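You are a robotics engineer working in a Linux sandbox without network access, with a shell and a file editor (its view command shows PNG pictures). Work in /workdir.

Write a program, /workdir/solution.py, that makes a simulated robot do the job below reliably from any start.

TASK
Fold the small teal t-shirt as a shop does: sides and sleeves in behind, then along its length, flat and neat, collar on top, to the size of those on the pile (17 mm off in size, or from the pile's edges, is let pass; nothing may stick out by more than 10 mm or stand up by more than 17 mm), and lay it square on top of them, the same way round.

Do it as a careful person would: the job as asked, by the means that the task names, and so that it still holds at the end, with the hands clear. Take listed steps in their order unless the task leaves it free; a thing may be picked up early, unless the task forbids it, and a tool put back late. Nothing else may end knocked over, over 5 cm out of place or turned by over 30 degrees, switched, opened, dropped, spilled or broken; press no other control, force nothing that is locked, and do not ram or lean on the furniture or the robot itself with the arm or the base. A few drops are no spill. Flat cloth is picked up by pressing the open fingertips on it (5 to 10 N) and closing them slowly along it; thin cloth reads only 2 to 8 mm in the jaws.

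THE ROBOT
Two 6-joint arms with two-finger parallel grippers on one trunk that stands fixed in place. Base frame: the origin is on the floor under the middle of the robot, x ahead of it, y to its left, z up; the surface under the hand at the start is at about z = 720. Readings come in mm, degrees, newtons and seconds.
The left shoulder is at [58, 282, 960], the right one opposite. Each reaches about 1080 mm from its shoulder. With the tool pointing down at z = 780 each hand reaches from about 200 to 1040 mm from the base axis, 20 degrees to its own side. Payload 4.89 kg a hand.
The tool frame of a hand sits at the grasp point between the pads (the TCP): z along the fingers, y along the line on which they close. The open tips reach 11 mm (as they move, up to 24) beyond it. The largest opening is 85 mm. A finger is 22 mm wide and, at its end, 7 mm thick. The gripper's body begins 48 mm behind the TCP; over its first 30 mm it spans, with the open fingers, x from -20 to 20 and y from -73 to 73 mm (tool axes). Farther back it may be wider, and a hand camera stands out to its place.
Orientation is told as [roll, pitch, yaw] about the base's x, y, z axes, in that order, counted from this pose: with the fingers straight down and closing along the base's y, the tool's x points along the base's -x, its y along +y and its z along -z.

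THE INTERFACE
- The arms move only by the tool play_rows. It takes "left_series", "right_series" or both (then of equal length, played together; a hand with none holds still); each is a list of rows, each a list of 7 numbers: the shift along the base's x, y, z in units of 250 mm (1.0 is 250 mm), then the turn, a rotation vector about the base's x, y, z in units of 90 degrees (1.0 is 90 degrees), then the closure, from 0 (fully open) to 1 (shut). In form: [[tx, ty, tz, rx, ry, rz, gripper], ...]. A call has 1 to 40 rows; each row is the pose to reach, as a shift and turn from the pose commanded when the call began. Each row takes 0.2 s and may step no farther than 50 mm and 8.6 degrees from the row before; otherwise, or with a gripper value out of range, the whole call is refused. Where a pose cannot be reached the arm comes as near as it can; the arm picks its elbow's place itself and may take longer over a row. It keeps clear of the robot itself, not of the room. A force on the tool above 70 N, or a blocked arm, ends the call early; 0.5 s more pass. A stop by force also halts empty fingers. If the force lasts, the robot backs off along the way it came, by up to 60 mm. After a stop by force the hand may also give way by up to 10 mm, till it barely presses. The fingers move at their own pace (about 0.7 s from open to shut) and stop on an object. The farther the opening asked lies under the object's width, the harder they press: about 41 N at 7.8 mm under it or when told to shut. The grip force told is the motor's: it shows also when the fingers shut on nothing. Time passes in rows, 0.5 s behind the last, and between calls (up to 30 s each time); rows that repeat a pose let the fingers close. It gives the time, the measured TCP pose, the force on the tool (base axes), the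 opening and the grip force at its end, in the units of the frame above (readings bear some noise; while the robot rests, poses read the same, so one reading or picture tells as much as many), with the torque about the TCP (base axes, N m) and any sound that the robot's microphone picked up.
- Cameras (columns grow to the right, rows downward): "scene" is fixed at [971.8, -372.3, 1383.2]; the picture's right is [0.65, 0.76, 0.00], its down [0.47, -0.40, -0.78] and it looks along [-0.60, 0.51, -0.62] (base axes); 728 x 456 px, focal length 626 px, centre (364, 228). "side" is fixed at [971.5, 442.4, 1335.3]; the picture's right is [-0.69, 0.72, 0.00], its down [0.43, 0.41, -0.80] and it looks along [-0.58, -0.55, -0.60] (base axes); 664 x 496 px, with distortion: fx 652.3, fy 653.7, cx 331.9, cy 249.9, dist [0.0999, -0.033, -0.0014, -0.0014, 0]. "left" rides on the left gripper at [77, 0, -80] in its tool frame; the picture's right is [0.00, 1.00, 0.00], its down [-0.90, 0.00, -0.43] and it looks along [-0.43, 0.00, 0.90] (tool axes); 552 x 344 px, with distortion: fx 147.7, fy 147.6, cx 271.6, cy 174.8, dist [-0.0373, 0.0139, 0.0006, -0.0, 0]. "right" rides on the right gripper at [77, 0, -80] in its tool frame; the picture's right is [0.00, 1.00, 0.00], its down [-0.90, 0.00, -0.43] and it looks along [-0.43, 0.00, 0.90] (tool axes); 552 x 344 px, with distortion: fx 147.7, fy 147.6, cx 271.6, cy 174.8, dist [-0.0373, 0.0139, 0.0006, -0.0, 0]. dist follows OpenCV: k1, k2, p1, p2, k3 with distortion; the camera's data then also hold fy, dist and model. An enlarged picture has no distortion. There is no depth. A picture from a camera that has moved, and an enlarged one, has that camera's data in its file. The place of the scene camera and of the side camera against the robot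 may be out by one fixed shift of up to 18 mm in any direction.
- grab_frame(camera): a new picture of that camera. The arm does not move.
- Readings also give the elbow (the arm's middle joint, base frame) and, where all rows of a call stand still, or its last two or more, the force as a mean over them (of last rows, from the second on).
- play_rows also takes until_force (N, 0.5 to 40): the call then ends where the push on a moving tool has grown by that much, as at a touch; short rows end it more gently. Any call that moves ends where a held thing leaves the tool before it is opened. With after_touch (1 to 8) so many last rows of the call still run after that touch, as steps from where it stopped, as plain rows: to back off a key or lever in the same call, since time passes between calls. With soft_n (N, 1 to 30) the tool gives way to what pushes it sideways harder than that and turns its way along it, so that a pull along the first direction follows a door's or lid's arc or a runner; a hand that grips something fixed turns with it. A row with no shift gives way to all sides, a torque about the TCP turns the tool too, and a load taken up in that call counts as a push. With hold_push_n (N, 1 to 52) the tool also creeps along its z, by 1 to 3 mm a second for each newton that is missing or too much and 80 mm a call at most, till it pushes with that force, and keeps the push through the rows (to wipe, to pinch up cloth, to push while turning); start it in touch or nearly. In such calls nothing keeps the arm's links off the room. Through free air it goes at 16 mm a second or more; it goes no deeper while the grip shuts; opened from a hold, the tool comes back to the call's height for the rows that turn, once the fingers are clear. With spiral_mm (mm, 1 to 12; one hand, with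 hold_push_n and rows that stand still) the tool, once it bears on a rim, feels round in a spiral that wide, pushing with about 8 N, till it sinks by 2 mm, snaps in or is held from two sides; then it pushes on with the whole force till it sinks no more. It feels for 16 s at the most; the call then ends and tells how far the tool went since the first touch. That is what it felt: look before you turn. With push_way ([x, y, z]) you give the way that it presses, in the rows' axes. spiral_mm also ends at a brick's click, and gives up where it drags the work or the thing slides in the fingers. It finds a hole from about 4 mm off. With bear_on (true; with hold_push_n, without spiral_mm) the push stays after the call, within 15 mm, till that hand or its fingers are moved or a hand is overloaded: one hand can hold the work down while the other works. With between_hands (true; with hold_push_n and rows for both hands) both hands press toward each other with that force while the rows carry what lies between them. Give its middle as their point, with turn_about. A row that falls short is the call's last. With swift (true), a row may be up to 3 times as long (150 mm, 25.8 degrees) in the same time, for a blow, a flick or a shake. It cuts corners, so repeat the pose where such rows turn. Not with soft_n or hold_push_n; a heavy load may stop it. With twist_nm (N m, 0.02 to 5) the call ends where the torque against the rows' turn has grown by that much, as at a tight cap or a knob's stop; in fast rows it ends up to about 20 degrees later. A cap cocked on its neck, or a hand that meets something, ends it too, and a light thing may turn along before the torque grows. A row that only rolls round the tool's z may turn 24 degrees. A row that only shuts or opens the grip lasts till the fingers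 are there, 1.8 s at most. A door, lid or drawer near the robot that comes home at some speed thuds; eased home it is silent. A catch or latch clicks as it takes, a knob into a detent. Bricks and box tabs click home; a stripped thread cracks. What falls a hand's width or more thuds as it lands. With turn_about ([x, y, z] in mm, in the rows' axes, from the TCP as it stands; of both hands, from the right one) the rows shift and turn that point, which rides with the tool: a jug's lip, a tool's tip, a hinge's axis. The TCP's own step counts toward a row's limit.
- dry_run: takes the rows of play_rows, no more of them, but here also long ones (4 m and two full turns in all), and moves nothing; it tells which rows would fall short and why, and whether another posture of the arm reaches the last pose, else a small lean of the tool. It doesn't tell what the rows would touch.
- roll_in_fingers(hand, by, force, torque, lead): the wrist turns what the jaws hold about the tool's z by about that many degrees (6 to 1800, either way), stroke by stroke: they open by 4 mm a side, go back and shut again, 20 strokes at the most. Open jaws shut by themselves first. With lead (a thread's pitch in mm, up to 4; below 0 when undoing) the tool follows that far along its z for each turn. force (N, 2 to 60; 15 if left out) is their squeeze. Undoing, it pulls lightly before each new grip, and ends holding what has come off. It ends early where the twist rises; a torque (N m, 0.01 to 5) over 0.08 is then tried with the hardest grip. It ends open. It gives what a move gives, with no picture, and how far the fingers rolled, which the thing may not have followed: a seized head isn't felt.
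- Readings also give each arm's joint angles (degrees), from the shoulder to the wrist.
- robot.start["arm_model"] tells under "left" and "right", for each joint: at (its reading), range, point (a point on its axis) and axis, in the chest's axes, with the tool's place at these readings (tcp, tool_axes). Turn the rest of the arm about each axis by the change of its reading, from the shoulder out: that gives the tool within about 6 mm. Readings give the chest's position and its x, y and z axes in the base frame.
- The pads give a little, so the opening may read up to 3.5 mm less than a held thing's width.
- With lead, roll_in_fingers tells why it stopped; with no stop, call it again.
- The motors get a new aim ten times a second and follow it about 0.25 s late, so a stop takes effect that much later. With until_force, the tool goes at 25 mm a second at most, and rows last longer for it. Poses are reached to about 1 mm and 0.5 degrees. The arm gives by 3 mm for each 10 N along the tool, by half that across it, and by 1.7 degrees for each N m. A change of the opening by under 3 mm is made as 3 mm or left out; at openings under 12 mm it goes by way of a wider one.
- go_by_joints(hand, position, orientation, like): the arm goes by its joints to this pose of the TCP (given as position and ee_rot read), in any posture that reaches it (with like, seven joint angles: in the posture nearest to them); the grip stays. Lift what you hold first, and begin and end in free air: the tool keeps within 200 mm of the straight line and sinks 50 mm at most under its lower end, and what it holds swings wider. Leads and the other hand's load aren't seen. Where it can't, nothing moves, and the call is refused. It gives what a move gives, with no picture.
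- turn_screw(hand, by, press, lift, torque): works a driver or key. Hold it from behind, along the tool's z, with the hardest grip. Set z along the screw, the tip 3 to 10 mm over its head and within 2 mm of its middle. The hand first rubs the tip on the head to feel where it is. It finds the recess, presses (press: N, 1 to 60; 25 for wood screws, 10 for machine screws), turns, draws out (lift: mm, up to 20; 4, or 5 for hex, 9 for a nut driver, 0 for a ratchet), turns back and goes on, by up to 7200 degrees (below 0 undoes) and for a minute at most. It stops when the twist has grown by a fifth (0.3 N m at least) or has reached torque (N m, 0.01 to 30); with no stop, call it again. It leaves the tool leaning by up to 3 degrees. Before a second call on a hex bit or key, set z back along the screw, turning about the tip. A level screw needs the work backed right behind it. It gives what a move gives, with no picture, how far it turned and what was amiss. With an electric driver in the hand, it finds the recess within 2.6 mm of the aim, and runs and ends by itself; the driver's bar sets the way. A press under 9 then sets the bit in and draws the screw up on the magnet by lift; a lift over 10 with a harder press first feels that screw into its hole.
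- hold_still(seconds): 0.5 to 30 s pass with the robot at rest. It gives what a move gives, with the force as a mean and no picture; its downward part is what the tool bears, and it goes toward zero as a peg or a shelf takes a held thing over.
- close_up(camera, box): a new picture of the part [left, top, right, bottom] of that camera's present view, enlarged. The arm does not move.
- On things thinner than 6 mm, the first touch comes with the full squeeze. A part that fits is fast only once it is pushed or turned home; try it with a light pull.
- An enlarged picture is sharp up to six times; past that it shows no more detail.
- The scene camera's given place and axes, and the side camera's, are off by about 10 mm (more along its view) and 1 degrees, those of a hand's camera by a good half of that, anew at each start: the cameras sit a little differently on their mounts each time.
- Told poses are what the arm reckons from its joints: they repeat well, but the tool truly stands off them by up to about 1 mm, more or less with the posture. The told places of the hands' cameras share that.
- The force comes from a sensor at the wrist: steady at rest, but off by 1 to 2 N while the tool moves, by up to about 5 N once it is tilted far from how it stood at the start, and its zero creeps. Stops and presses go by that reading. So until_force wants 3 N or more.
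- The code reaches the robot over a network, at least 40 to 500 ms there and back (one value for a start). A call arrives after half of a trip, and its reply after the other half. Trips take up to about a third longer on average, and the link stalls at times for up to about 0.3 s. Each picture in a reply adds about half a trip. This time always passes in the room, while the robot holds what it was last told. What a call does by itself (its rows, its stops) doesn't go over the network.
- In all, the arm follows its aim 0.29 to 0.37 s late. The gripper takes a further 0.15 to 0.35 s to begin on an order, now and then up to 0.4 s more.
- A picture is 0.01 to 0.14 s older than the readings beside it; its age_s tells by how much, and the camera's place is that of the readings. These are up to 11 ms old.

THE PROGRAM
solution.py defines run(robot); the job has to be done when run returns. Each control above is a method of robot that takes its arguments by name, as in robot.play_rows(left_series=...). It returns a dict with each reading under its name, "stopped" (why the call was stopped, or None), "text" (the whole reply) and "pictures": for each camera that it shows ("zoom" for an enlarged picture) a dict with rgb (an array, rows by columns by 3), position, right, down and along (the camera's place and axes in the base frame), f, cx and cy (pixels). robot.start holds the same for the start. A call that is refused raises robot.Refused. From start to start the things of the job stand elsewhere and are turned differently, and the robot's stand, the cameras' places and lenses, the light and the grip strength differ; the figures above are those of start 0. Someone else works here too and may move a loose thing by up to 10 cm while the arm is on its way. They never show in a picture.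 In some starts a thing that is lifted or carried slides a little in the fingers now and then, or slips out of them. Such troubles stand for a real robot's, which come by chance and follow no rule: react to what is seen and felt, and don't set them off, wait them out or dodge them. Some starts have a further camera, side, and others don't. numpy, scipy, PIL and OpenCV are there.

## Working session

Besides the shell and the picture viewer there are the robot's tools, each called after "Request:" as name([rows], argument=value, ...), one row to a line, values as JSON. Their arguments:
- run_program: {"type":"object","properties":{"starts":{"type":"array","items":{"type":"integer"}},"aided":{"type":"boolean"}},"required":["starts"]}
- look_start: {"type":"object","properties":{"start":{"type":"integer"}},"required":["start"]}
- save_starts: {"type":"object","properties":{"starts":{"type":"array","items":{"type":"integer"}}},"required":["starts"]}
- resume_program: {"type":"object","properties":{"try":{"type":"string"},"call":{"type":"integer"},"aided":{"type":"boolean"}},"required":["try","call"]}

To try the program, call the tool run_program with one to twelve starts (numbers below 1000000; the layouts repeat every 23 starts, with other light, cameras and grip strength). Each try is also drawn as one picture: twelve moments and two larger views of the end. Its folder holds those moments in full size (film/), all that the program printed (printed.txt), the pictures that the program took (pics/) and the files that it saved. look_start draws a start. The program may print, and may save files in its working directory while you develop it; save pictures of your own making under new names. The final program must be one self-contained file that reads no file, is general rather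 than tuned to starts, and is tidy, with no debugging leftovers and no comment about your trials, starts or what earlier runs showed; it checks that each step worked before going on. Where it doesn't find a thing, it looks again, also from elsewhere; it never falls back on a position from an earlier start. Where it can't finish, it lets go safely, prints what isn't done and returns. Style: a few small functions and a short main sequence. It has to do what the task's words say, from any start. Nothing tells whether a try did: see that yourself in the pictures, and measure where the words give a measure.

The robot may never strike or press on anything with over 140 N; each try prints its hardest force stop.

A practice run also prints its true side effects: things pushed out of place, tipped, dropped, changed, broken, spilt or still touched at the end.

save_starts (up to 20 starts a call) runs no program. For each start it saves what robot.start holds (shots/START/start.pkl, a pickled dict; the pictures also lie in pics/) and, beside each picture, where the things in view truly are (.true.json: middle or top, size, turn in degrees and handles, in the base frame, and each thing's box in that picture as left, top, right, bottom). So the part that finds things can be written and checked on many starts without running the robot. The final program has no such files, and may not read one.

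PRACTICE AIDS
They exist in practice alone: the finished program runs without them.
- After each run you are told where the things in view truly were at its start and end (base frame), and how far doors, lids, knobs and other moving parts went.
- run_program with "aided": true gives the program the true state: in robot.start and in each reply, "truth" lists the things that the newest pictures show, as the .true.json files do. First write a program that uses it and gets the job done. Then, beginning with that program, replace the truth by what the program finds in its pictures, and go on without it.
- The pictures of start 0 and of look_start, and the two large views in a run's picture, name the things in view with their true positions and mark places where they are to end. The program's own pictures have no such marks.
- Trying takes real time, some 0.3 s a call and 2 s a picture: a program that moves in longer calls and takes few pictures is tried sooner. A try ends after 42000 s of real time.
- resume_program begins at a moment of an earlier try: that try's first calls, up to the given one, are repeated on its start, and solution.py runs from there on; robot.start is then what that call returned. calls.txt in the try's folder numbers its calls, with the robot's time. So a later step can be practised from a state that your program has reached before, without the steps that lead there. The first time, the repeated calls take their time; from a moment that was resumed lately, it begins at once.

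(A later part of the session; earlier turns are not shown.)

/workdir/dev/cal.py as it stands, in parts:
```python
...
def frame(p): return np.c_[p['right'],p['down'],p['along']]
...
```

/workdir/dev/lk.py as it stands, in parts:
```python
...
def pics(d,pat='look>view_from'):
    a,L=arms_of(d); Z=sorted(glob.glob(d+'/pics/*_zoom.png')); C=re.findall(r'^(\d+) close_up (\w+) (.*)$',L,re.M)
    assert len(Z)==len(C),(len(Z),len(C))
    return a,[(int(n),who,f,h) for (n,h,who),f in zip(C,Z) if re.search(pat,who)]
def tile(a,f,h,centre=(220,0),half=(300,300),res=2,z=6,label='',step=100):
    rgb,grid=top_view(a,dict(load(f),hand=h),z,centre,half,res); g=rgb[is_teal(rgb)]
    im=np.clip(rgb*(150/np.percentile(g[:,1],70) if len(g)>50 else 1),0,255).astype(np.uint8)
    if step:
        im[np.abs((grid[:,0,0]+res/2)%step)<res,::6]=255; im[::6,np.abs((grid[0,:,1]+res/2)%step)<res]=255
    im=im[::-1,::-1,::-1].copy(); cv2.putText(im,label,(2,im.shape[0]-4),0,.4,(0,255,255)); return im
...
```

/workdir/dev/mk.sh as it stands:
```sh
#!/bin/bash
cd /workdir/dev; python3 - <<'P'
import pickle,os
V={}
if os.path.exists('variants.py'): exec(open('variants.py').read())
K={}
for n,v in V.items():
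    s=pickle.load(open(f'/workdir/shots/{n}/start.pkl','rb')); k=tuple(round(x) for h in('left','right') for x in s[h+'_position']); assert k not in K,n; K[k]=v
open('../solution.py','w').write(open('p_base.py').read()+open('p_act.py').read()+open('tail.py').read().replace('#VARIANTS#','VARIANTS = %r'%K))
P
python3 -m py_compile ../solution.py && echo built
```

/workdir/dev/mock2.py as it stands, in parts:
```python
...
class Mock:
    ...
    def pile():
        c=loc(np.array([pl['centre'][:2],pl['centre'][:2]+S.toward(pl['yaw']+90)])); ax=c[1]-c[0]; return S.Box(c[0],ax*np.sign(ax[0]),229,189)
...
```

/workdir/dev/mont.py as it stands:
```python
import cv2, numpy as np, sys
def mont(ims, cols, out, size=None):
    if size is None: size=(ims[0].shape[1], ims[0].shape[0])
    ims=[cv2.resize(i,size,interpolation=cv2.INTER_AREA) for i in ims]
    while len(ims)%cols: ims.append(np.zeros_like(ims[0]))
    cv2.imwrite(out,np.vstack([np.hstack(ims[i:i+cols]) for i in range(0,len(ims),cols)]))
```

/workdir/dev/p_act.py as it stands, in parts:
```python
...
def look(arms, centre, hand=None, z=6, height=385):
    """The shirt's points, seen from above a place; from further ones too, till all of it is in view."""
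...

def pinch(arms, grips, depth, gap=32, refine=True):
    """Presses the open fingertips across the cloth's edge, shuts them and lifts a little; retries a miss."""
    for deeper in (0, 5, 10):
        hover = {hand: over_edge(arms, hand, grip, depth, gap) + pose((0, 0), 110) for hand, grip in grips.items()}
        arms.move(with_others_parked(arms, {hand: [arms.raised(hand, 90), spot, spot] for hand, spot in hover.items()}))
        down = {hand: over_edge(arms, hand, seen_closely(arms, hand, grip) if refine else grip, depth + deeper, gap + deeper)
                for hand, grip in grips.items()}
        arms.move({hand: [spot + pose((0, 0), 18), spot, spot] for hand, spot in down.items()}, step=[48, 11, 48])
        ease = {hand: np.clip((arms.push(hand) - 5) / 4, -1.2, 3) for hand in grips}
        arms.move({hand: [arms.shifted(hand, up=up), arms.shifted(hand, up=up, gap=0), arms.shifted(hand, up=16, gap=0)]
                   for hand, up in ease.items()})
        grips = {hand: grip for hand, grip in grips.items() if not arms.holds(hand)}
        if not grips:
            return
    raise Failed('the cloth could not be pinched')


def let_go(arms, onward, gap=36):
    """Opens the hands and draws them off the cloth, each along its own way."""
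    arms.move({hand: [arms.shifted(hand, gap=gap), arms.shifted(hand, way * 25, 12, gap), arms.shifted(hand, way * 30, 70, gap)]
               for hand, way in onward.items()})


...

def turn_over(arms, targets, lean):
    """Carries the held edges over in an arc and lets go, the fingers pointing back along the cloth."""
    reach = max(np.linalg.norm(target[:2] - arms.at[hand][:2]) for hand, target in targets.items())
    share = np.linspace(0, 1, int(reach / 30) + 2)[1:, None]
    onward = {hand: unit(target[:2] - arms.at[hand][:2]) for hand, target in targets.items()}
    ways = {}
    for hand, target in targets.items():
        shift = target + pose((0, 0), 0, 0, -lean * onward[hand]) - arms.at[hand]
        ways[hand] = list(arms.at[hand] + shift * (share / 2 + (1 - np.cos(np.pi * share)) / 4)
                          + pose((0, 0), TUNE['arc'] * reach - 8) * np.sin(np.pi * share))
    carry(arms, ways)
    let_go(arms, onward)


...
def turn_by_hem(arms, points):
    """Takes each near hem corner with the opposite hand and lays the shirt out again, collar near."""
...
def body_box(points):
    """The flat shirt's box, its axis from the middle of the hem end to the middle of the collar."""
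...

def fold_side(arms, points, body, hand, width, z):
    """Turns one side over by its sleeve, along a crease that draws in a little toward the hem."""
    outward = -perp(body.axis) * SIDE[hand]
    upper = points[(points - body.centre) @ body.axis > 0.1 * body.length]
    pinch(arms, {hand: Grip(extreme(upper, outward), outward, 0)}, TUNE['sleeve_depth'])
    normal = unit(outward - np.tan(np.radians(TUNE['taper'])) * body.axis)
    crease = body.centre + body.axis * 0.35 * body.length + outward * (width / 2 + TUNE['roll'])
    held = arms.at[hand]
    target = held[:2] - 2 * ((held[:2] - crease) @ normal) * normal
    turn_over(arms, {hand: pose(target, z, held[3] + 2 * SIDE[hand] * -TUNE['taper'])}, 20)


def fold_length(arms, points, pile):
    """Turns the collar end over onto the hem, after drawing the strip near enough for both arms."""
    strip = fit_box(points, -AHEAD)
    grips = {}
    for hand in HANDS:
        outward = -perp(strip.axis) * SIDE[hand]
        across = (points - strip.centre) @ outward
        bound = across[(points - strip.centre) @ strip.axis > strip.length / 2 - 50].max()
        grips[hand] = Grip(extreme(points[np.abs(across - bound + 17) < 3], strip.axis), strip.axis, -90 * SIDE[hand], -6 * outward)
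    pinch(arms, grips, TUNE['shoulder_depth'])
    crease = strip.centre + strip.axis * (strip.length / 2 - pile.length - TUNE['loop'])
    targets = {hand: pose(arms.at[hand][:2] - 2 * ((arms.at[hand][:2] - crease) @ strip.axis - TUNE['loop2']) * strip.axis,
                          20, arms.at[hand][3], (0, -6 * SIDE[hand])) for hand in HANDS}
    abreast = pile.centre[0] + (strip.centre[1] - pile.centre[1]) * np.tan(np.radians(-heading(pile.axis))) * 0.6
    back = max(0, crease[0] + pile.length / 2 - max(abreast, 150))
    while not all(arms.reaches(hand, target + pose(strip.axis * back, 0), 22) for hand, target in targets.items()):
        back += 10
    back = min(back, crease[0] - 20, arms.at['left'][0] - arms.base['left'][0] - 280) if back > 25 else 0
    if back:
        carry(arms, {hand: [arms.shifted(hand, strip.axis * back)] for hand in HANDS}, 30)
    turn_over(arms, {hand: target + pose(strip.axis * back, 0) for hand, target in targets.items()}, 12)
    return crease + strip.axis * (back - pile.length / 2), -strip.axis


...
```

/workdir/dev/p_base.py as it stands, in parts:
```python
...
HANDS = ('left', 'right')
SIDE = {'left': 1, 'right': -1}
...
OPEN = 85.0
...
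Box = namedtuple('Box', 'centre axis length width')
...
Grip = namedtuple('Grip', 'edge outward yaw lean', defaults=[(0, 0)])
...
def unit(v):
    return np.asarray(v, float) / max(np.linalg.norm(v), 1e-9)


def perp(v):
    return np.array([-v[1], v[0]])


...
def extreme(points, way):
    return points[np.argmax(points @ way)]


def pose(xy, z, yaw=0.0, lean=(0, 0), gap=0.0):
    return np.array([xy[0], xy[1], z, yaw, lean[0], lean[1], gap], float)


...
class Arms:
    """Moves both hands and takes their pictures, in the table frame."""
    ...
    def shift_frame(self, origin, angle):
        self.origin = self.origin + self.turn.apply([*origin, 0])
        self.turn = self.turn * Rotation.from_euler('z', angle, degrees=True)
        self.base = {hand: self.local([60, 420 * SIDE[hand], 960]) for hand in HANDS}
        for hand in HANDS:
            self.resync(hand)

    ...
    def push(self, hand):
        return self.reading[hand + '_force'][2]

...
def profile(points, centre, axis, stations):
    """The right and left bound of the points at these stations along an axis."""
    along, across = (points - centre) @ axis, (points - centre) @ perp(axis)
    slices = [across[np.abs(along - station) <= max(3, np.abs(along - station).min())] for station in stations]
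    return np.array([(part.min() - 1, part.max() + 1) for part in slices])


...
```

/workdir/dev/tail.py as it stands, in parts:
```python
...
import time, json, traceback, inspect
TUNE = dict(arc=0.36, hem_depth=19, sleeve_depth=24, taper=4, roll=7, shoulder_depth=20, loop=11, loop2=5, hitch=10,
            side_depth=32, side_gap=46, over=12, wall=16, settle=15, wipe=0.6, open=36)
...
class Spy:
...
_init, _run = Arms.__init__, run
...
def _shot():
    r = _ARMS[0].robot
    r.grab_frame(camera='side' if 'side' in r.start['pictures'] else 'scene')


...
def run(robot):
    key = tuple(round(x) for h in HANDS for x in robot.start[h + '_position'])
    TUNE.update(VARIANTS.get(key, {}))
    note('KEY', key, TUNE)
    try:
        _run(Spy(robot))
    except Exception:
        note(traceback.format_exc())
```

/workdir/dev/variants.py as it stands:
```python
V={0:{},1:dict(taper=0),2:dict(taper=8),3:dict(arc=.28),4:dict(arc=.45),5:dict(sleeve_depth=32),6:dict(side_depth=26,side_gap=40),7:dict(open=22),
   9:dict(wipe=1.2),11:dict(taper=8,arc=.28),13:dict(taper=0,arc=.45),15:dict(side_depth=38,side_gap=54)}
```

View /workdir/dev/v.png

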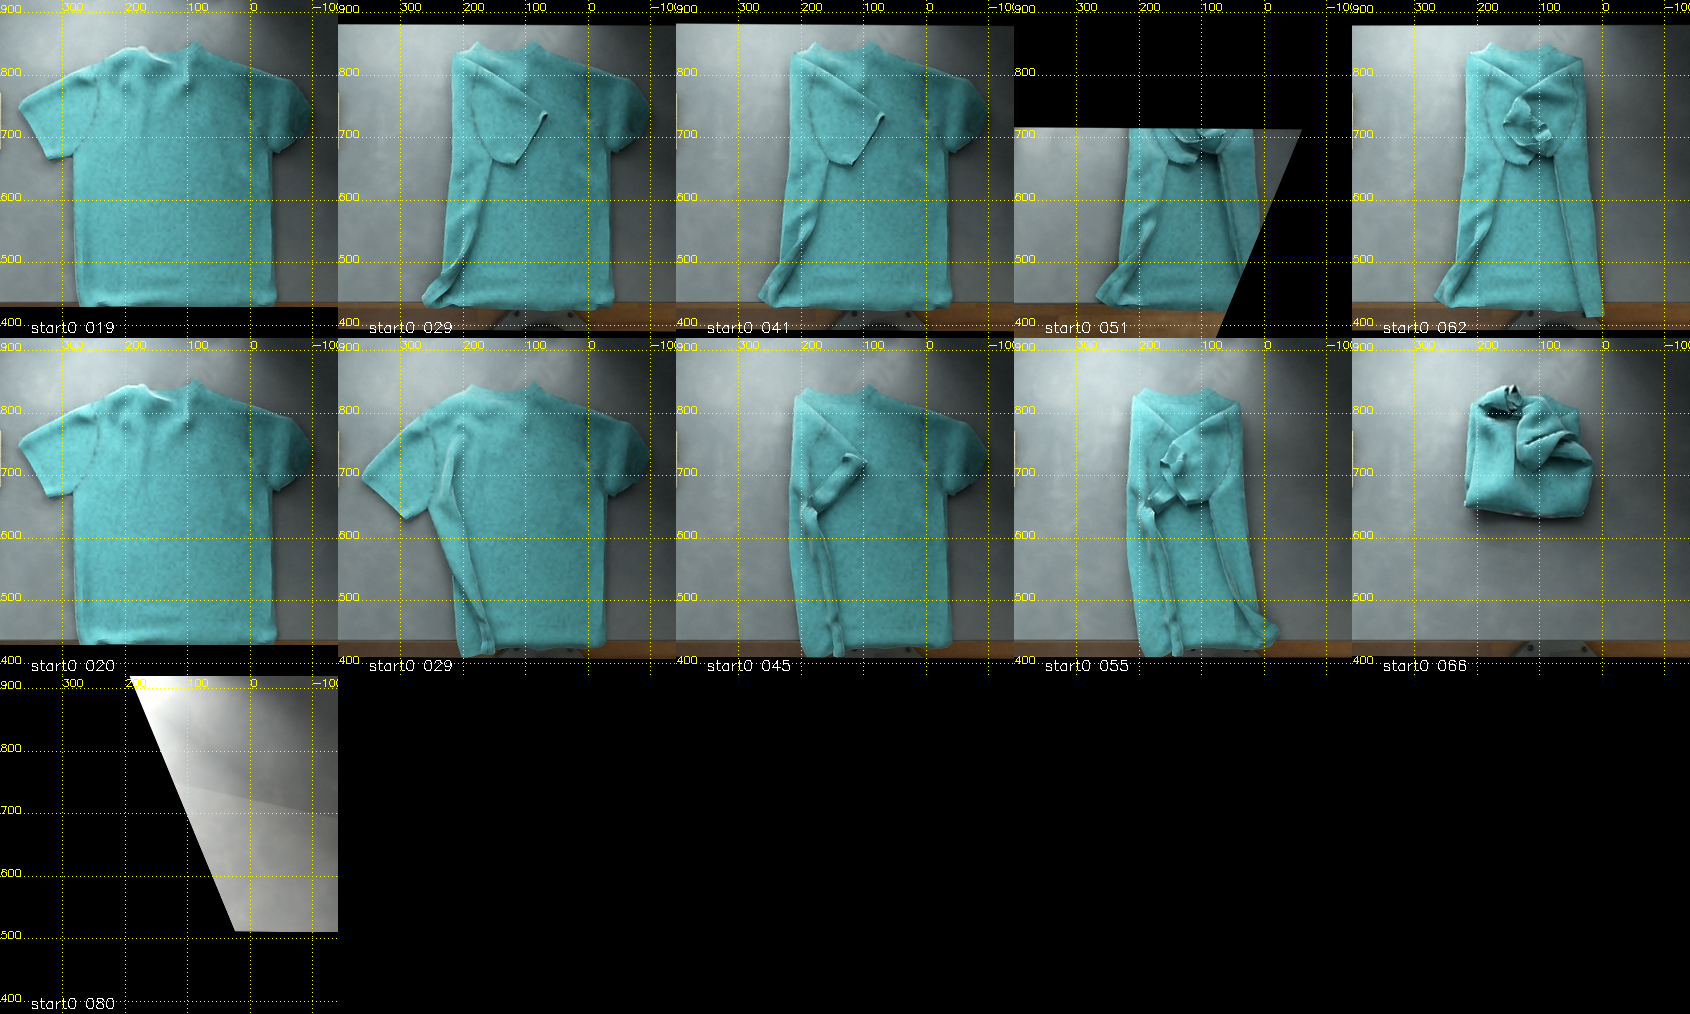

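```bash
cd /workdir/runs; for s in 0 1 2 3 4 5 6 7 11 13 15; do echo "s$s"; grep -B40 'fold_length>pinch' 014_start$s/log.txt | grep -B40 -m1 'fold_length>pinch' | grep ' T ' | tail -1; grep -A1 'fold_length>turn_over>let_go' 014_start$s/log.txt | tail -1; done | sed 's/, / /g;s/      T//' | paste - - - | cut -c1-230; grep -A1 'fold_length>pinch' 014_start13/log.txt | cut -c1-200 | grep -v close_up
```

```text
s0	 [[447 63 6] [405 -164 3] [72 -28 15] [107 -32 14]] neck [27 -6 2] open 0.57 top 756.0	 [[386 102 5] [373 -131 2] [247 -102 17] [405 -42 3]] neck [414 -59 16] open 0.34 top 768.0
s1	 [[483 84 6] [496 -108 8] [159 3 33] [148 -30 18]] neck [71 -50 2] open 0.57 top 755.0	 [[348 146 13] [406 -44 14] [254 -37 5] [363 -4 5]] neck [435 -33 2] open 0.35 top 759.0
s2	 [[391 148 8] [416 -136 4] [71 -45 16] [80 17 24]] neck [24 4 2] open 0.58 top 753.0	 [[261 191 7] [331 -88 2] [210 -147 1] [345 -20 1]] neck [349 -20 24] open 0.38 top 767.0
s3	 [[405 149 4] [393 -147 7] [74 -28 13] [86 12 21]] neck [21 -5 2] open 0.55 top 760.0	 [[229 180 3] [283 -115 8] [208 -93 8] [279 16 4]] neck [322 6 31] open 0.31 top 768.0
s4	 [[405 131 3] [402 -167 9] [71 -26 18] [92 -42 14]] neck [32 -10 2] open 0.56 top 753.0	 [[224 192 2] [274 -103 2] [213 -135 1] [340 22 1]] neck [359 -43 2] open 0.37 top 770.0
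s5	 [[465 76 11] [474 -216 3] [131 -98 14] [161 -98 12]] neck [87 -52 2] open 0.58 top 758.0	 [[411 98 11] [444 -193 3] [306 -174 32] [421 -46 5]] neck [501 -102 2] open 0.35 top 769.0
s6	 [[391 113 4] [452 -86 8] [93 -9 25] [82 -41 14]] neck [24 -8 2] open 0.53 top 753.0	 [[340 111 6] [384 -97 13] [416 -22 1] [441 -54 10]] neck [409 -33 30] open 0.29 top 765.0
s7	 [[459 113 2] [481 -192 2] [141 -67 20] [140 -27 19]] neck [86 -65 2] open 0.58 top 757.0	 [[345 36 2] [275 -265 2] [296 -95 5] [308 9 5]] neck [406 -63 2] open 0.37 top 758.0
s11	 [[376 161 3] [394 -138 8] [62 -21 29] [98 -2 17]] neck [21 -27 2] open 0.54 top 760.0	 [[363 186 5] [395 -120 9] [305 -28 20] [390 42 16]] neck [463 17 2] open 0.32 top 770.0
s13	 [[404 179 6] [404 -124 11] [59 -58 21] [90 -3 18]] neck [11 -2 2] open 0.63 top 755.0	 [[13 111 -152] [-20 -105 -167] [155 -62 1] [175 38 1]] neck [249 4 2] open 0.42 top 754.0
s15	 [[405 130 3] [419 -156 13] [71 -65 16] [79 -4 19]] neck [21 -17 2] open 0.58 top 750.0	 [[226 195 3] [305 -95 2] [201 -146 2] [321 -5 1]] neck [318 -21 33] open 0.37 top 765.0
74 [5196s t=150.7] fold_length>pinch l[9 74 110 -89 0 -6] F[0.5 0.3 0.1] w31.5 r[12 -71 111 91 0 6] F[-0.4 -0.8 -0.2] w31.5  
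   = seen_closely Grip(edge=([ 1.94, 71.94]), outward=([-1.  , -0.02]), yaw=-90, lean=([ 0.09, -6.  ]))
   = seen_closely Grip(edge=([  9.03, -72.02]), outward=([-1.  , -0.02]), yaw=90, lean=([-0.09,  6.  ]))
77 [5225s t=152.7] fold_length>pinch l[6 73 3 -89 0 -6] F[-0.7 0.5 4.9] w31.5 r[12 -71 3 91 1 6] F[-0.9 0.0 5.5] w31.5  
      T [[404, 179, 6], [404, -124, 11], [58, -58, 20], [90, -3, 18]] neck [11, -1, 2] open 0.62 top 755.0
78 [5286s t=154.9] fold_length>pinch l[5 73 17 -89 0 -6] F[-0.5 0.2 -0.2] w0.3 r[12 -71 17 91 0 6] F[-0.5 -0.4 -1.0] w2.1  
      T [[395, 178, 7], [396, -125, 11], [48, -56, 21], [79, -2, 18]] neck [1, -1, 9] open 0.62 top 755.0
79 [5329s t=156.4] fold_length>pinch l[9 74 111 -89 0 -6] F[-0.5 0.6 -0.5] w31.5  
      T [[393, 179, 7], [392, -124, 11], [46, -55, 21], [85, -5, 18]] neck [-3, -2, 4] open 0.63 top 756.0
   = seen_closely Grip(edge=([-18.06,  71.62]), outward=([-1.  , -0.02]), yaw=-90, lean=([ 0.09, -6.  ]))
81 [5403s t=158.3] fold_length>pinch l[-12 73 2 -89 0 -6] F[-0.6 -0.5 6.1] w36.8  
      T [[393, 180, 7], [392, -124, 11], [46, -55, 21], [85, -6, 18]] neck [-3, -2, 5] open 0.63 top 756.0
82 [5512s t=160.2] fold_length>pinch l[-12 73 16 -89 0 -6] F[0.2 0.4 -0.6] w0.0  
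      T [[370, 196, 2], [385, -111, 12], [43, -56, 20], [74, -4, 18]] neck [-9, -6, 1] open 0.62 top 755.0
83 [5605s t=162.4] fold_length>pinch l[9 73 111 -89 0 -6] F[0.2 0.3 -0.9] w31.8  
   = seen_closely Grip(edge=([-20.06,  71.59]), outward=([-1.  , -0.02]), yaw=-90, lean=([ 0.09, -6.  ]))
85 [5687s t=164.3] fold_length>pinch l[-11 73 2 -89 0 -6] F[-0.3 0.4 5.1] w42.0  
      T [[370, 196, 2], [385, -111, 12], [43, -56, 20], [74, -4, 18]] neck [-9, -5, 2] open 0.62 top 755.0
86 [5805s t=166.2] fold_length>pinch l[-11 72 15 -89 0 -6] F[-0.2 0.8 -0.7] w1.8  
      T [[342, 217, 2], [379, -90, 13], [41, -56, 21], [58, 0, 19]] neck [-14, -10, -1] open 0.63 top 755.0
```

```bash
cd /workdir/dev
grep FRAME ../runs/014_start0/log.txt | tail -1; grep '= survey' ../runs/014_start0/log.txt
python3 - <<'E'
s=open('p_act.py').read()
a=s.index('def fold_side'); b=s.index('def fold_length')
s=s[:a]+'''def mirrored(point, crease, normal):
    return point - 2 * ((point - crease) @ normal) * normal


def sleeve_tip(points, body, outward):
    return extreme(points[(points - body.centre) @ body.axis > 0.05 * body.length], outward)


def fold_side(arms, points, body, hand, width, z):
    """Turns one side over, first near the hem, then by its sleeve."""
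    outward = -perp(body.axis) * SIDE[hand]
    crease = body.centre + outward * width / 2
    station = TUNE['station'] - body.length / 2
    bound = profile(points, body.centre, body.axis, [station])[0, int(hand == 'right')]
    edge, tip = body.centre + body.axis * station + perp(body.axis) * bound, sleeve_tip(points, body, outward)
    pinch(arms, {hand: Grip(edge, outward, 0)}, TUNE['edge_depth'])
    target = mirrored(edge, crease + outward * TUNE['edge_roll'], outward) + body.axis * TUNE['edge_slack']
    turn_over(arms, {hand: pose(target, 14, arms.at[hand][3])}, TUNE['edge_lean'], TUNE['edge_arc'])
    moved = sleeve_tip(look(arms, body.centre, hand), body, outward)
    pinch(arms, {hand: Grip(moved, outward, 0)}, TUNE['sleeve_depth'])
    target = mirrored(tip, crease + outward * TUNE['roll'], outward)
    turn_over(arms, {hand: pose(target, z, arms.at[hand][3])}, TUNE['sleeve_lean'], TUNE['arc'])


'''+s[b:]
s=s.replace("def turn_over(arms, targets, lean):","def turn_over(arms, targets, lean, height):")
s=s.replace("pose((0, 0), TUNE['arc'] * reach - 8) * np.sin(np.pi * share))","pose((0, 0), height - 16) * np.sin(np.pi * share) ** 0.6)")
s=s.replace("share = np.linspace(0, 1, int(reach / 30) + 2)[1:, None]","share = np.linspace(0, 1, int(reach / 35) + 3)[1:, None]")
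s=s.replace("np.sin(np.pi * share) ** 0.6","np.abs(np.sin(np.pi * share)) ** 0.6")
s=s.replace("in targets.items()}, 12)","in targets.items()}, TUNE['length_lean'], TUNE['length_arc'])")
s=s.replace("def pinch(arms, grips, depth, gap=32, refine=True):","def pinch(arms, grips, depth, gap=32, refine=True, force=7):")
s=s.replace("np.clip((arms.push(hand) - 5) / 4, -1.2, 3)","np.clip((arms.push(hand) - force) * 0.33, -2.5, 3)")
s=s.replace("pinch(arms, grips, TUNE['shoulder_depth'])","pinch(arms, grips, TUNE['shoulder_depth'], force=TUNE['shoulder_force'])")
s=s.replace("def let_go(arms, onward, gap=36):","def let_go(arms, onward, gap=30):")
open('p_act.py','w').write(s)
s=open('tail.py').read()
s=s.replace("TUNE = dict(arc=0.36, hem_depth=19, sleeve_depth=24, taper=4, roll=7,","TUNE = dict(arc=110, hem_depth=19, sleeve_depth=21, roll=9, station=70, edge_depth=19, edge_roll=7, edge_slack=8, edge_lean=25, edge_arc=50,\n            sleeve_lean=45, length_lean=12, length_arc=70, shoulder_force=11,")
s=s.replace("        _run(Spy(robot))","        globals().get('experiment', _run)(Spy(robot))")
s+='''

def resumed(robot, frame):
    """Arms for a resumed try."""
    robot.start = dict(robot.start, pictures={h: dict(f=147.7, cx=271.6, cy=174.8) for h in HANDS + ('side',)})
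    arms = Arms(robot)
    arms.mount = {h: np.array(m) for h, m in frame[2].items()}
    arms.shift_frame(frame[0][:2], frame[1])
    for h in HANDS:
        w = robot.start[h + '_grip_width']
        arms.at[h][6] = 0 if w < 15 else min(w, OPEN)
    return arms
'''
open('tail.py','w').write(s)
s=open('mk.sh').read()
s=s.replace("python3 - <<'P'","python3 - $1 <<'P'").replace("import pickle,os","import pickle,os,sys").replace("%K))","%K)+(open(sys.argv[1]).read() if sys.argv[1:] else ''))")
open('mk.sh','w').write(s)
E
```

```text
FRAME [[433.6, 90.4, 720.0], 0.0, {"left": [2.01, -2.34, -0.1, -0.01, -0.02, -0.01], "right": [3.41, 0.45, 7.33, 0.36, 0.12, -0.11]}]
   = survey (([265.  , -64.64]), Box(centre=([ 316.85, -380.73]), axis=([ 0.99, -0.1 ]), length=(228.82338239146608), width=(188.90733312716858)), (63.92766919472985))
```

```bash
cd /workdir/dev; python3 - <<'E'
s=open('p_act.py').read()
s=s.replace("mirrored(edge, crease + outward * TUNE['edge_roll'], outward)","mirrored(edge - outward * TUNE['edge_depth'], crease + outward * TUNE['edge_roll'], outward)")
s=s.replace("mirrored(tip, crease + outward * TUNE['roll'], outward)","mirrored(tip - outward * TUNE['sleeve_depth'], crease + outward * TUNE['roll'], outward)")
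open('p_act.py','w').write(s)
s=open('tail.py').read()
s=s.replace("roll=9,","roll=3,").replace("edge_roll=7","edge_roll=1")
open('tail.py','w').write(s)
E
rm variants.py; cat > x0.py <<'E'


FRAME0 = [[433.6, 90.4, 720.0], 0.0, {"left": [2.01, -2.34, -0.1, -0.01, -0.02, -0.01], "right": [3.41, 0.45, 7.33, 0.36, 0.12, -0.11]}]
PILE0 = Box(np.array([316.85, -380.73]), unit([0.99, -0.11]), 229, 189)
E
(cat x0.py; cat <<'E'
def experiment(robot):
    arms = resumed(robot, FRAME0)
    turn_by_hem(arms, look(arms, (180, 0)))
    points = look(arms, (240, 0))
    body = body_box(points)
    fold_side(arms, points, body, 'left', 187, 18)
    points = look(arms, (240, 0))
    fold_side(arms, points, body, 'right', 187, 22)
    look(arms, (240, 0))
    _shot()
E
) > exp.py; ./mk.sh; python3 mock2.py 0 13 | cut -c1-200; grep -e fold_side /tmp/log.txt | grep -v close_up | cut -c1-150; ./mk.sh exp.py
```

```text
built
== 0 t 170 calls 111 origin [430.  93.] packet [235. 218.] 
   90 fold_length>pinch {'arms55': (-20, 12)}
   93 fold_length>pinch {'arms55': (-20, 0)}
   94 fold_length>pinch {'arms55': (-20, 0)}
   95 fold_length {'arms55': (-20, 0)}
   96 turn_over {'arms55': (-20, 0), 'arms66': (6, 18)}
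   97 turn_over>let_go {'arms66': (6, 0)}
   98 find_pile_again>view_from {'arms66': (11, 0)}
== 13 t 177 calls 111 origin [430. 134.] packet [235. 218.] 
   90 fold_length>pinch {'arms55': (-20, 12)}
   93 fold_length>pinch {'arms55': (-20, 0)}
   94 fold_length>pinch {'arms55': (-20, 0)}
   95 fold_length {'arms55': (-20, 0)}
   96 turn_over {'arms55': (-20, 0), 'arms66': (6, 17)}
   97 turn_over>let_go {'arms66': (7, 0)}
   98 find_pile_again>view_from {'arms66': (11, 0)}
58 [1s t=98.4] fold_side>pinch l[366 155 111 0 0 0] F[0 0 5] w32.0 r[250 -320 300 0 0 0] F[0 0 5] w85.0  
60 [1s t=99.9] fold_side>pinch l[366 154 1 0 0 0] F[0 0 5] w32.0  
61 [1s t=101.0] fold_side>pinch l[366 154 17 0 0 0] F[0 0 5] w3  
63 [1s t=103.6] fold_side>turn_over>let_go l[356 20 84 0 5 24] F[0 0 5] w30.0  
64 [1s t=105.9] fold_side>look>view_from l[223 -1 385 0 0 0] F[0 0 5] w85.0 r[250 -320 300 0 0 0] F[0 0 5] w85.0  
66 [1s t=108.4] fold_side>pinch l[63 120 111 0 0 0] F[0 0 5] w32.0 r[250 -320 300 0 0 0] F[0 0 5] w85.0  
68 [1s t=109.9] fold_side>pinch l[63 120 1 0 0 0] F[0 0 5] w32.0  
69 [1s t=111.0] fold_side>pinch l[63 120 17 0 0 0] F[0 0 5] w3  
71 [1s t=115.2] fold_side>turn_over>let_go l[120 -58 84 0 -14 43] F[0 0 5] w30.0  
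74 [1s t=119.8] fold_side>pinch l[250 320 300 0 0 0] F[0 0 5] w85.0 r[366 -157 111 0 22 0] F[0 0 5] w32.0  
76 [1s t=121.3] fold_side>pinch r[366 -156 1 0 22 0] F[0 0 5] w32.0  
77 [1s t=122.4] fold_side>pinch r[366 -156 17 0 22 0] F[0 0 5] w3  
79 [1s t=126.6] fold_side>turn_over>let_go r[356 -22 84 0 47 3] F[0 0 5] w30.0  
80 [2s t=129.1] fold_side>look>view_from l[250 320 300 0 0 0] F[0 0 5] w85.0 r[223 -1 385 0 22 18] F[0 0 5] w85.0  
82 [2s t=131.4] fold_side>pinch l[250 320 300 0 0 0] F[0 0 5] w85.0 r[63 -122 111 0 0 0] F[0 0 5] w32.0  
84 [2s t=132.9] fold_side>pinch r[63 -122 1 0 0 0] F[0 0 5] w32.0  
85 [2s t=134.0] fold_side>pinch r[63 -122 17 0 0 0] F[0 0 5] w3  
87 [2s t=139.0] fold_side>turn_over>let_go r[120 54 90 0 16 -12] F[0 0 5] w30.0  
built
```

Request:
resume_program(try="008_start0", call=13, aided=true)

```text
start 0: the program ran to its end; ended at 156 s after 55 calls; force stops 0; side effects: none; picture: runs/015_start0/film.png
truly, at the start (base frame, mm): small teal t-shirt middle [700.0, 25.0, 746.0], its own corners (two of the hem, then the upper outer ends) [[716.0, 13.0, 721.0], [699.0, 78.0, 721.0], [688.0, 119.0, 725.0], [743.0, -65.0, 721.0]], the middle of its top edge [732.0, 135.0, 721.0], 24% lying open; folded t-shirt middle [754.0, -290.0, 772.0], turned -97.0 degrees; folded t-shirt middle [752.0, -295.0, 751.0], turned -96.0 degrees; folded t-shirt middle [757.0, -303.0, 730.0], turned -99.0 degrees; walnut peg middle [700.0, 424.0, 737.0], turned -90.0 degrees; raised panel middle [505.0, 475.0, 729.0], turned -90.0 degrees; raised panel middle [597.0, 475.0, 729.0], turned -90.0 degrees; walnut peg middle [700.0, 470.0, 737.0], turned -90.0 degrees; walnut peg middle [750.0, 424.0, 737.0], turned -90.0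 degrees; peg holder middle [725.0, 470.0, 729.0], turned -90.0 degrees; walnut peg middle [750.0, 470.0, 737.0], turned -90.0 degrees; walnut peg middle [700.0, 516.0, 737.0], turned -90.0 degrees
truly, at the end (base frame, mm): small teal t-shirt middle [672.0, 79.0, 728.0], its own corners (two of the hem, then the upper outer ends) [[866.0, 119.0, 730.0], [867.0, 7.0, 756.0], [550.0, 51.0, 742.0], [560.0, 51.0, 725.0]], the middle of its top edge [475.0, 65.0, 722.0], 58% lying open; folded t-shirt middle [754.0, -290.0, 772.0], turned -97.0 degrees; folded t-shirt middle [752.0, -295.0, 751.0], turned -96.0 degrees; folded t-shirt middle [757.0, -303.0, 730.0], turned -99.0 degrees
```

```bash
cd /workdir/dev; cat > sh.py <<'E'
import sys
from lk import *
d=glob.glob(f'../runs/{sys.argv[1]}*')[0]; a,P=pics(d); res=float(sys.argv[2]) if sys.argv[2:] else 1.5
c=eval(sys.argv[3]) if sys.argv[3:] else (240,0); h=eval(sys.argv[4]) if sys.argv[4:] else (270,260)
mont([tile(a,p[2],p[3],c,h,res,label=f'#{p[0]}') for p in P],min(len(P),int(1500*res/2/h[1])),'v.png')
E
cat > lg.sh <<'E'
#!/bin/bash
sed 's/\[\[//;s/\]\]//;s/, / /g;s/np.float64//g' /workdir/runs/$1*/log.txt | grep -v -e close_up -e seen_closely -e KEY -e FRAME -e grab_frame -e 'view_from' -e ' dry ' | cut -c1-170
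E
chmod +x lg.sh; python3 sh.py 015; ./lg.sh 015 | tail -48
```

```text
      T 115 25 438] [112 -218 446] [90 -274 99] [172 18 102 neck [71 -124 27] open 0.17 top 1178.0
15 [1354s t=76.0] turn_by_hem>lay_out>hang_and_lay l[0 120 449 -90 0 0] F[0.9 0.2 -0.8] w1.9 r[0 -120 449 -90 -1 0] F[0.6 0.0 -0.1] w1.9  
      T 5 132 438] [7 -124 446] [-15 -167 97] [-4 162 98 neck [-78 -23 33] open 0.21 top 1177.0
16 [1385s t=78.7] experiment>turn_by_hem>lay_out>hang_and_lay l[0 156 450 -90 0 0] F[0.5 -1.9 -0.1] w1.9 r[0 -156 450 -90 -1 0] F[0.2 1.6 0.0] w1.9 stopped in row 10 (rig
      T -6 148 446] [8 -159 449] [76 -135 104] [28 153 102 neck [-42 -36 35] open 0.14 top 1178.0
      T -6 148 446] [8 -158 449] [74 -161 106] [28 158 102 neck [-37 -35 34] open 0.14 top 1178.0
      T -6 148 446] [8 -158 449] [81 -152 106] [27 157 102 neck [-35 -35 34] open 0.14 top 1178.0
19 [1581s t=84.8] turn_by_hem>lay_out>hang_and_lay l[440 152 7 -90 -15 0] F[-0.4 -2.2 -0.1] w1.9 r[440 -153 7 -90 -7 3] F[-0.1 1.5 1.2] w1.9  
      T 432 148 8] [448 -155 5] [108 -203 5] [113 198 9 neck [30 -25 2] open 0.87 top 757.0
   = hang_and_lay 0
20 [1692s t=87.7] experiment>turn_by_hem>lay_out>let_go l[470 153 78 -90 -10 -1] F[-0.2 0.0 0.1] w44.4 r[470 -153 77 -90 0 6] F[0.8 -0.3 -0.3] w43.6  
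      T 427 153 17] [450 -131 10] [117 -203 5] [113 199 9 neck [32 -25 2] open 0.89 top 757.0
   = body_box Box(centre=([240.06  -7.37]) axis=([-1.   -0.05]) length=(436.5533266903883) width=(310.08015906391074))
23 [1724s t=95.0] experiment>fold_side>pinch l[381 148 111 2 0 0] F[0.1 -0.2 0.5] w31.9 r[250 -320 299 0 0 0] F[0.6 -0.6 -0.1] w85.2  
25 [1766s t=97.3] experiment>fold_side>pinch l[381 150 2 2 0 0] F[-0.2 -0.1 0.6] w31.9  
26 [1872s t=99.4] experiment>fold_side>pinch l[381 150 17 2 0 0] F[-0.1 0.3 0.7] w1.9  
      T 435 157 19] [455 -125 10] [120 -201 5] [113 204 9 neck [36 -22 2] open 0.88 top 757.0
27 [1944s t=101.4] experiment>fold_side>turn_over l[377 56 14 3 1 25] F[0.1 -1.0 0.1] w1.9  
      T 425 39 11] [455 -125 10] [120 -201 5] [135 203 7 neck [37 -20 3] open 0.81 top 755.0
28 [1976s t=103.8] experiment>fold_side>turn_over>let_go l[376 26 84 3 1 25] F[0.9 -0.3 0.6] w30.0  
      T 425 39 13] [455 -125 10] [120 -201 5] [135 203 7 neck [37 -20 3] open 0.81 top 755.0
31 [1989s t=109.8] experiment>fold_side>pinch l[146 205 112 3 0 0] F[0.7 -0.7 0.1] w31.9 r[250 -320 300 0 0 0] F[0.1 -0.1 0.2] w85.2  
33 [2010s t=112.1] experiment>fold_side>pinch l[146 204 2 3 0 0] F[-0.1 0.3 1.9] w31.9  
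      T 425 39 13] [455 -125 10] [120 -201 5] [133 204 5 neck [37 -20 3] open 0.81 top 754.0
34 [2046s t=114.3] experiment>fold_side>pinch l[146 204 17 3 0 0] F[1.2 0.4 0.1] w1.9  
      T 424 40 15] [455 -125 10] [120 -201 5] [136 204 25 neck [37 -20 3] open 0.82 top 749.0
35 [2088s t=117.2] experiment>fold_side>turn_over l[135 -19 18 3 2 45] F[0.0 -0.9 0.9] w1.9  
      T 426 39 10] [455 -125 10] [120 -201 5] [124 -25 24 neck [36 -22 2] open 0.73 top 757.0
36 [2123s t=119.5] experiment>fold_side>turn_over>let_go l[133 -49 88 3 2 45] F[0.2 -1.0 0.7] w30.0  
      T 426 39 10] [455 -125 10] [120 -201 5] [124 -35 12 neck [36 -22 2] open 0.73 top 750.0
39 [2136s t=125.6] experiment>fold_side>pinch l[250 321 300 0 0 0] F[0.0 0.2 0.7] w84.8 r[395 -146 111 2 0 1] F[0.1 0.0 0.3] w32.4  
41 [2149s t=127.9] experiment>fold_side>pinch r[396 -147 2 3 0 0] F[0.2 -0.8 2.3] w32.4  
      T 426 39 10] [455 -125 9] [120 -201 5] [124 -35 12 neck [36 -22 2] open 0.73 top 750.0
42 [2188s t=130.2] experiment>fold_side>pinch r[395 -147 17 3 0 0] F[-0.2 -0.4 0.1] w1.9  
      T 432 28 10] [461 -137 7] [119 -202 5] [126 -37 12 neck [39 -22 2] open 0.73 top 750.0
43 [2221s t=132.1] experiment>fold_side>turn_over r[383 -59 14 3 7 -23] F[-0.4 -0.3 0.6] w1.9  
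      T 432 29 10] [427 -93 29] [130 -200 5] [126 -37 12 neck [39 -22 2] open 0.66 top 755.0
44 [2252s t=134.4] experiment>fold_side>turn_over>let_go r[379 -30 83 3 10 -20] F[-0.3 -0.2 -0.1] w30.0  
      T 432 29 10] [430 -93 30] [129 -200 5] [126 -37 12 neck [39 -22 2] open 0.66 top 757.0
47 [2267s t=140.7] experiment>fold_side>pinch l[250 320 300 0 0 0] F[-0.4 0.5 0.8] w84.8 r[146 -209 111 3 0 0] F[0.4 0.1 0.4] w31.6  
49 [2290s t=143.0] experiment>fold_side>pinch r[146 -208 3 3 0 1] F[-0.4 -1.1 7.5] w31.6  
      T 432 29 10] [431 -93 30] [129 -201 1] [126 -37 12 neck [39 -22 2] open 0.66 top 757.0
50 [2347s t=145.1] experiment>fold_side>pinch r[146 -208 17 3 0 0] F[0.2 -0.4 -0.4] w1.6  
      T 432 29 10] [431 -92 31] [129 -210 7] [128 -39 12 neck [42 -25 2] open 0.67 top 758.0
51 [2495s t=148.4] experiment>fold_side>turn_over r[131 -25 21 2 4 -45] F[0.4 0.1 0.8] w1.2  
      T 432 29 10] [433 -82 36] [116 -41 21] [126 -39 5 neck [41 -25 2] open 0.57 top 764.0
52 [2576s t=150.6] experiment>fold_side>turn_over>let_go r[129 4 91 3 4 -45] F[0.3 0.9 0.2] w30.4  
      T 432 29 10] [433 -83 36] [116 -39 22] [126 -39 5 neck [41 -25 2] open 0.58 top 763.0Traceback (most recent call last):
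  File "/workdir/dev/sh.py", line 3, in <module>
    d=glob.glob(f'../runs/{sys.argv[1]}*')[0]; a,P=pics(d); res=float(sys.argv[2]) if sys.argv[2:] else 1.5
                                                   ~~~~^^^
  File "/workdir/dev/lk.py", line 12, in pics
    assert len(Z)==len(C),(len(Z),len(C))
           ^^^^^^^^^^^^^^
AssertionError: (14, 13)
```

View /workdir/dev/v.png

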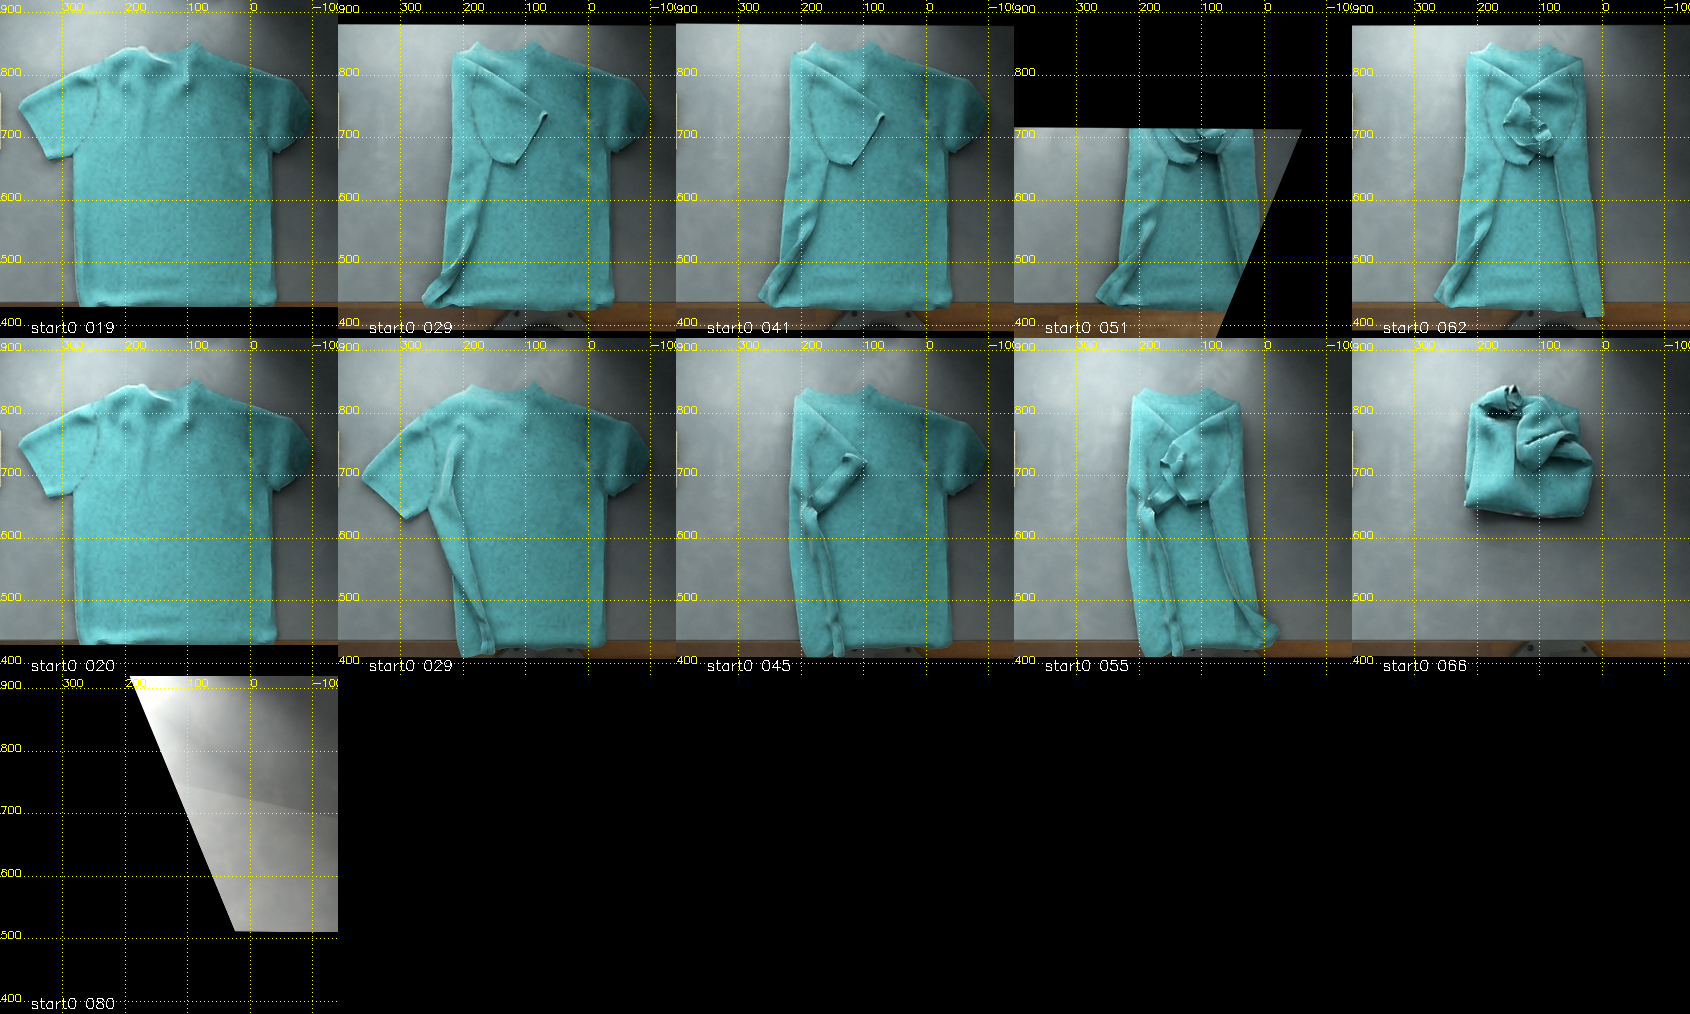

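```bash
cd /workdir/dev; sed -i 's/    assert len(Z)==len(C),(len(Z),len(C))/    Z=Z[len(Z)-len(C):]/' lk.py; python3 sh.py 015 1.05 '(240,0)' '(260,240)'; ./lg.sh 015 | head -22; cat ../runs/015_start0/calls.txt | head -20 | cut -c1-120; nproc; uptime
```

```text
      T -9 -127 3] [-21 176 6] [322 273 7] [316 -174 1 neck [401 45 2] open 0.95 top 744.0
   = hem_corners {'left': ([-18. 174.]) 'right': ([  -6. -120.])}
3 [723s t=50.2] experiment>turn_by_hem>pinch l[250 320 300 0 0 0] F[0.2 -0.1 0.2] w85.2 r[-14 158 111 92 0 0] F[-0.1 -0.2 0.5] w31.9  
5 [743s t=52.5] experiment>turn_by_hem>pinch r[-13 158 2 92 0 0] F[0.4 0.5 2.1] w31.9  
      T -9 -127 3] [-22 177 4] [322 273 7] [316 -174 1 neck [401 45 2] open 0.95 top 744.0
6 [792s t=54.5] experiment>turn_by_hem>pinch r[-13 158 17 92 0 0] F[0.5 0.1 -0.1] w1.9  
      T -12 -130 -1] [-22 169 15] [303 284 7] [316 -174 2 neck [397 52 2] open 0.95 top 744.0
7 [891s t=58.0] experiment>turn_by_hem r[222 -91 120 7 0 0] F[-0.3 0.2 -0.2] w1.9  
      T -15 -125 4] [227 -81 117] [252 205 7] [316 -174 2 neck [397 52 2] open 0.61 top 847.0
      T -15 -125 4] [226 -81 117] [252 206 7] [316 -174 2 neck [397 52 2] open 0.61 top 846.0
10 [1056s t=63.7] experiment>turn_by_hem>pinch l[-10 -108 112 92 0 0] F[0.5 0.1 0.9] w31.9  
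12 [1138s t=66.0] experiment>turn_by_hem>pinch l[-11 -109 3 92 0 0] F[-0.1 0.4 3.3] w31.9  
      T -17 -128 2] [226 -81 117] [252 206 7] [316 -174 2 neck [397 52 2] open 0.61 top 846.0
13 [1196s t=68.1] experiment>turn_by_hem>pinch l[-12 -109 18 93 0 0] F[0.6 -0.2 0.1] w1.9  
      T -27 -115 7] [226 -81 116] [248 200 6] [301 -179 1 neck [390 41 2] open 0.61 top 846.0
14 [1328s t=74.0] experiment>turn_by_hem l[106 15 450 -90 0 0] F[0.2 0.0 -0.6] w1.9 r[105 -214 449 -90 -1 0] F[0.3 -0.6 -0.7] w1.9  
      T 115 25 438] [112 -218 446] [90 -274 99] [172 18 102 neck [71 -124 27] open 0.17 top 1178.0
15 [1354s t=76.0] turn_by_hem>lay_out>hang_and_lay l[0 120 449 -90 0 0] F[0.9 0.2 -0.8] w1.9 r[0 -120 449 -90 -1 0] F[0.6 0.0 -0.1] w1.9  
      T 5 132 438] [7 -124 446] [-15 -167 97] [-4 162 98 neck [-78 -23 33] open 0.21 top 1177.0
16 [1385s t=78.7] experiment>turn_by_hem>lay_out>hang_and_lay l[0 156 450 -90 0 0] F[0.5 -1.9 -0.1] w1.9 r[0 -156 450 -90 -1 0] F[0.2 1.6 0.0] w1.9 stopped in row 10 (rig
      T -6 148 446] [8 -159 449] [76 -135 104] [28 153 102 neck [-42 -36 35] open 0.14 top 1178.0
      T -6 148 446] [8 -158 449] [74 -161 106] [28 158 102 neck [-37 -35 34] open 0.14 top 1178.0
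1 4.0 s play_rows
2 8.3 s play_rows
3 10.8 s play_rows
4 16.8 s play_rows
5 22.1 s play_rows
6 22.4 s close_up
7 27.0 s play_rows
8 32.1 s play_rows
9 34.1 s play_rows
10 34.5 s grab_frame
11 38.9 s play_rows
12 43.4 s play_rows
13 43.6 s close_up
14 45.7 s play_rows
15 46.0 s close_up
16 50.2 s play_rows
17 50.4 s close_up
18 52.5 s play_rows
19 54.5 s play_rows
20 58.0 s play_rows
2
 05:05:01 up  8:46,  0 users,  load average: 0.09, 0.04, 0.00
```

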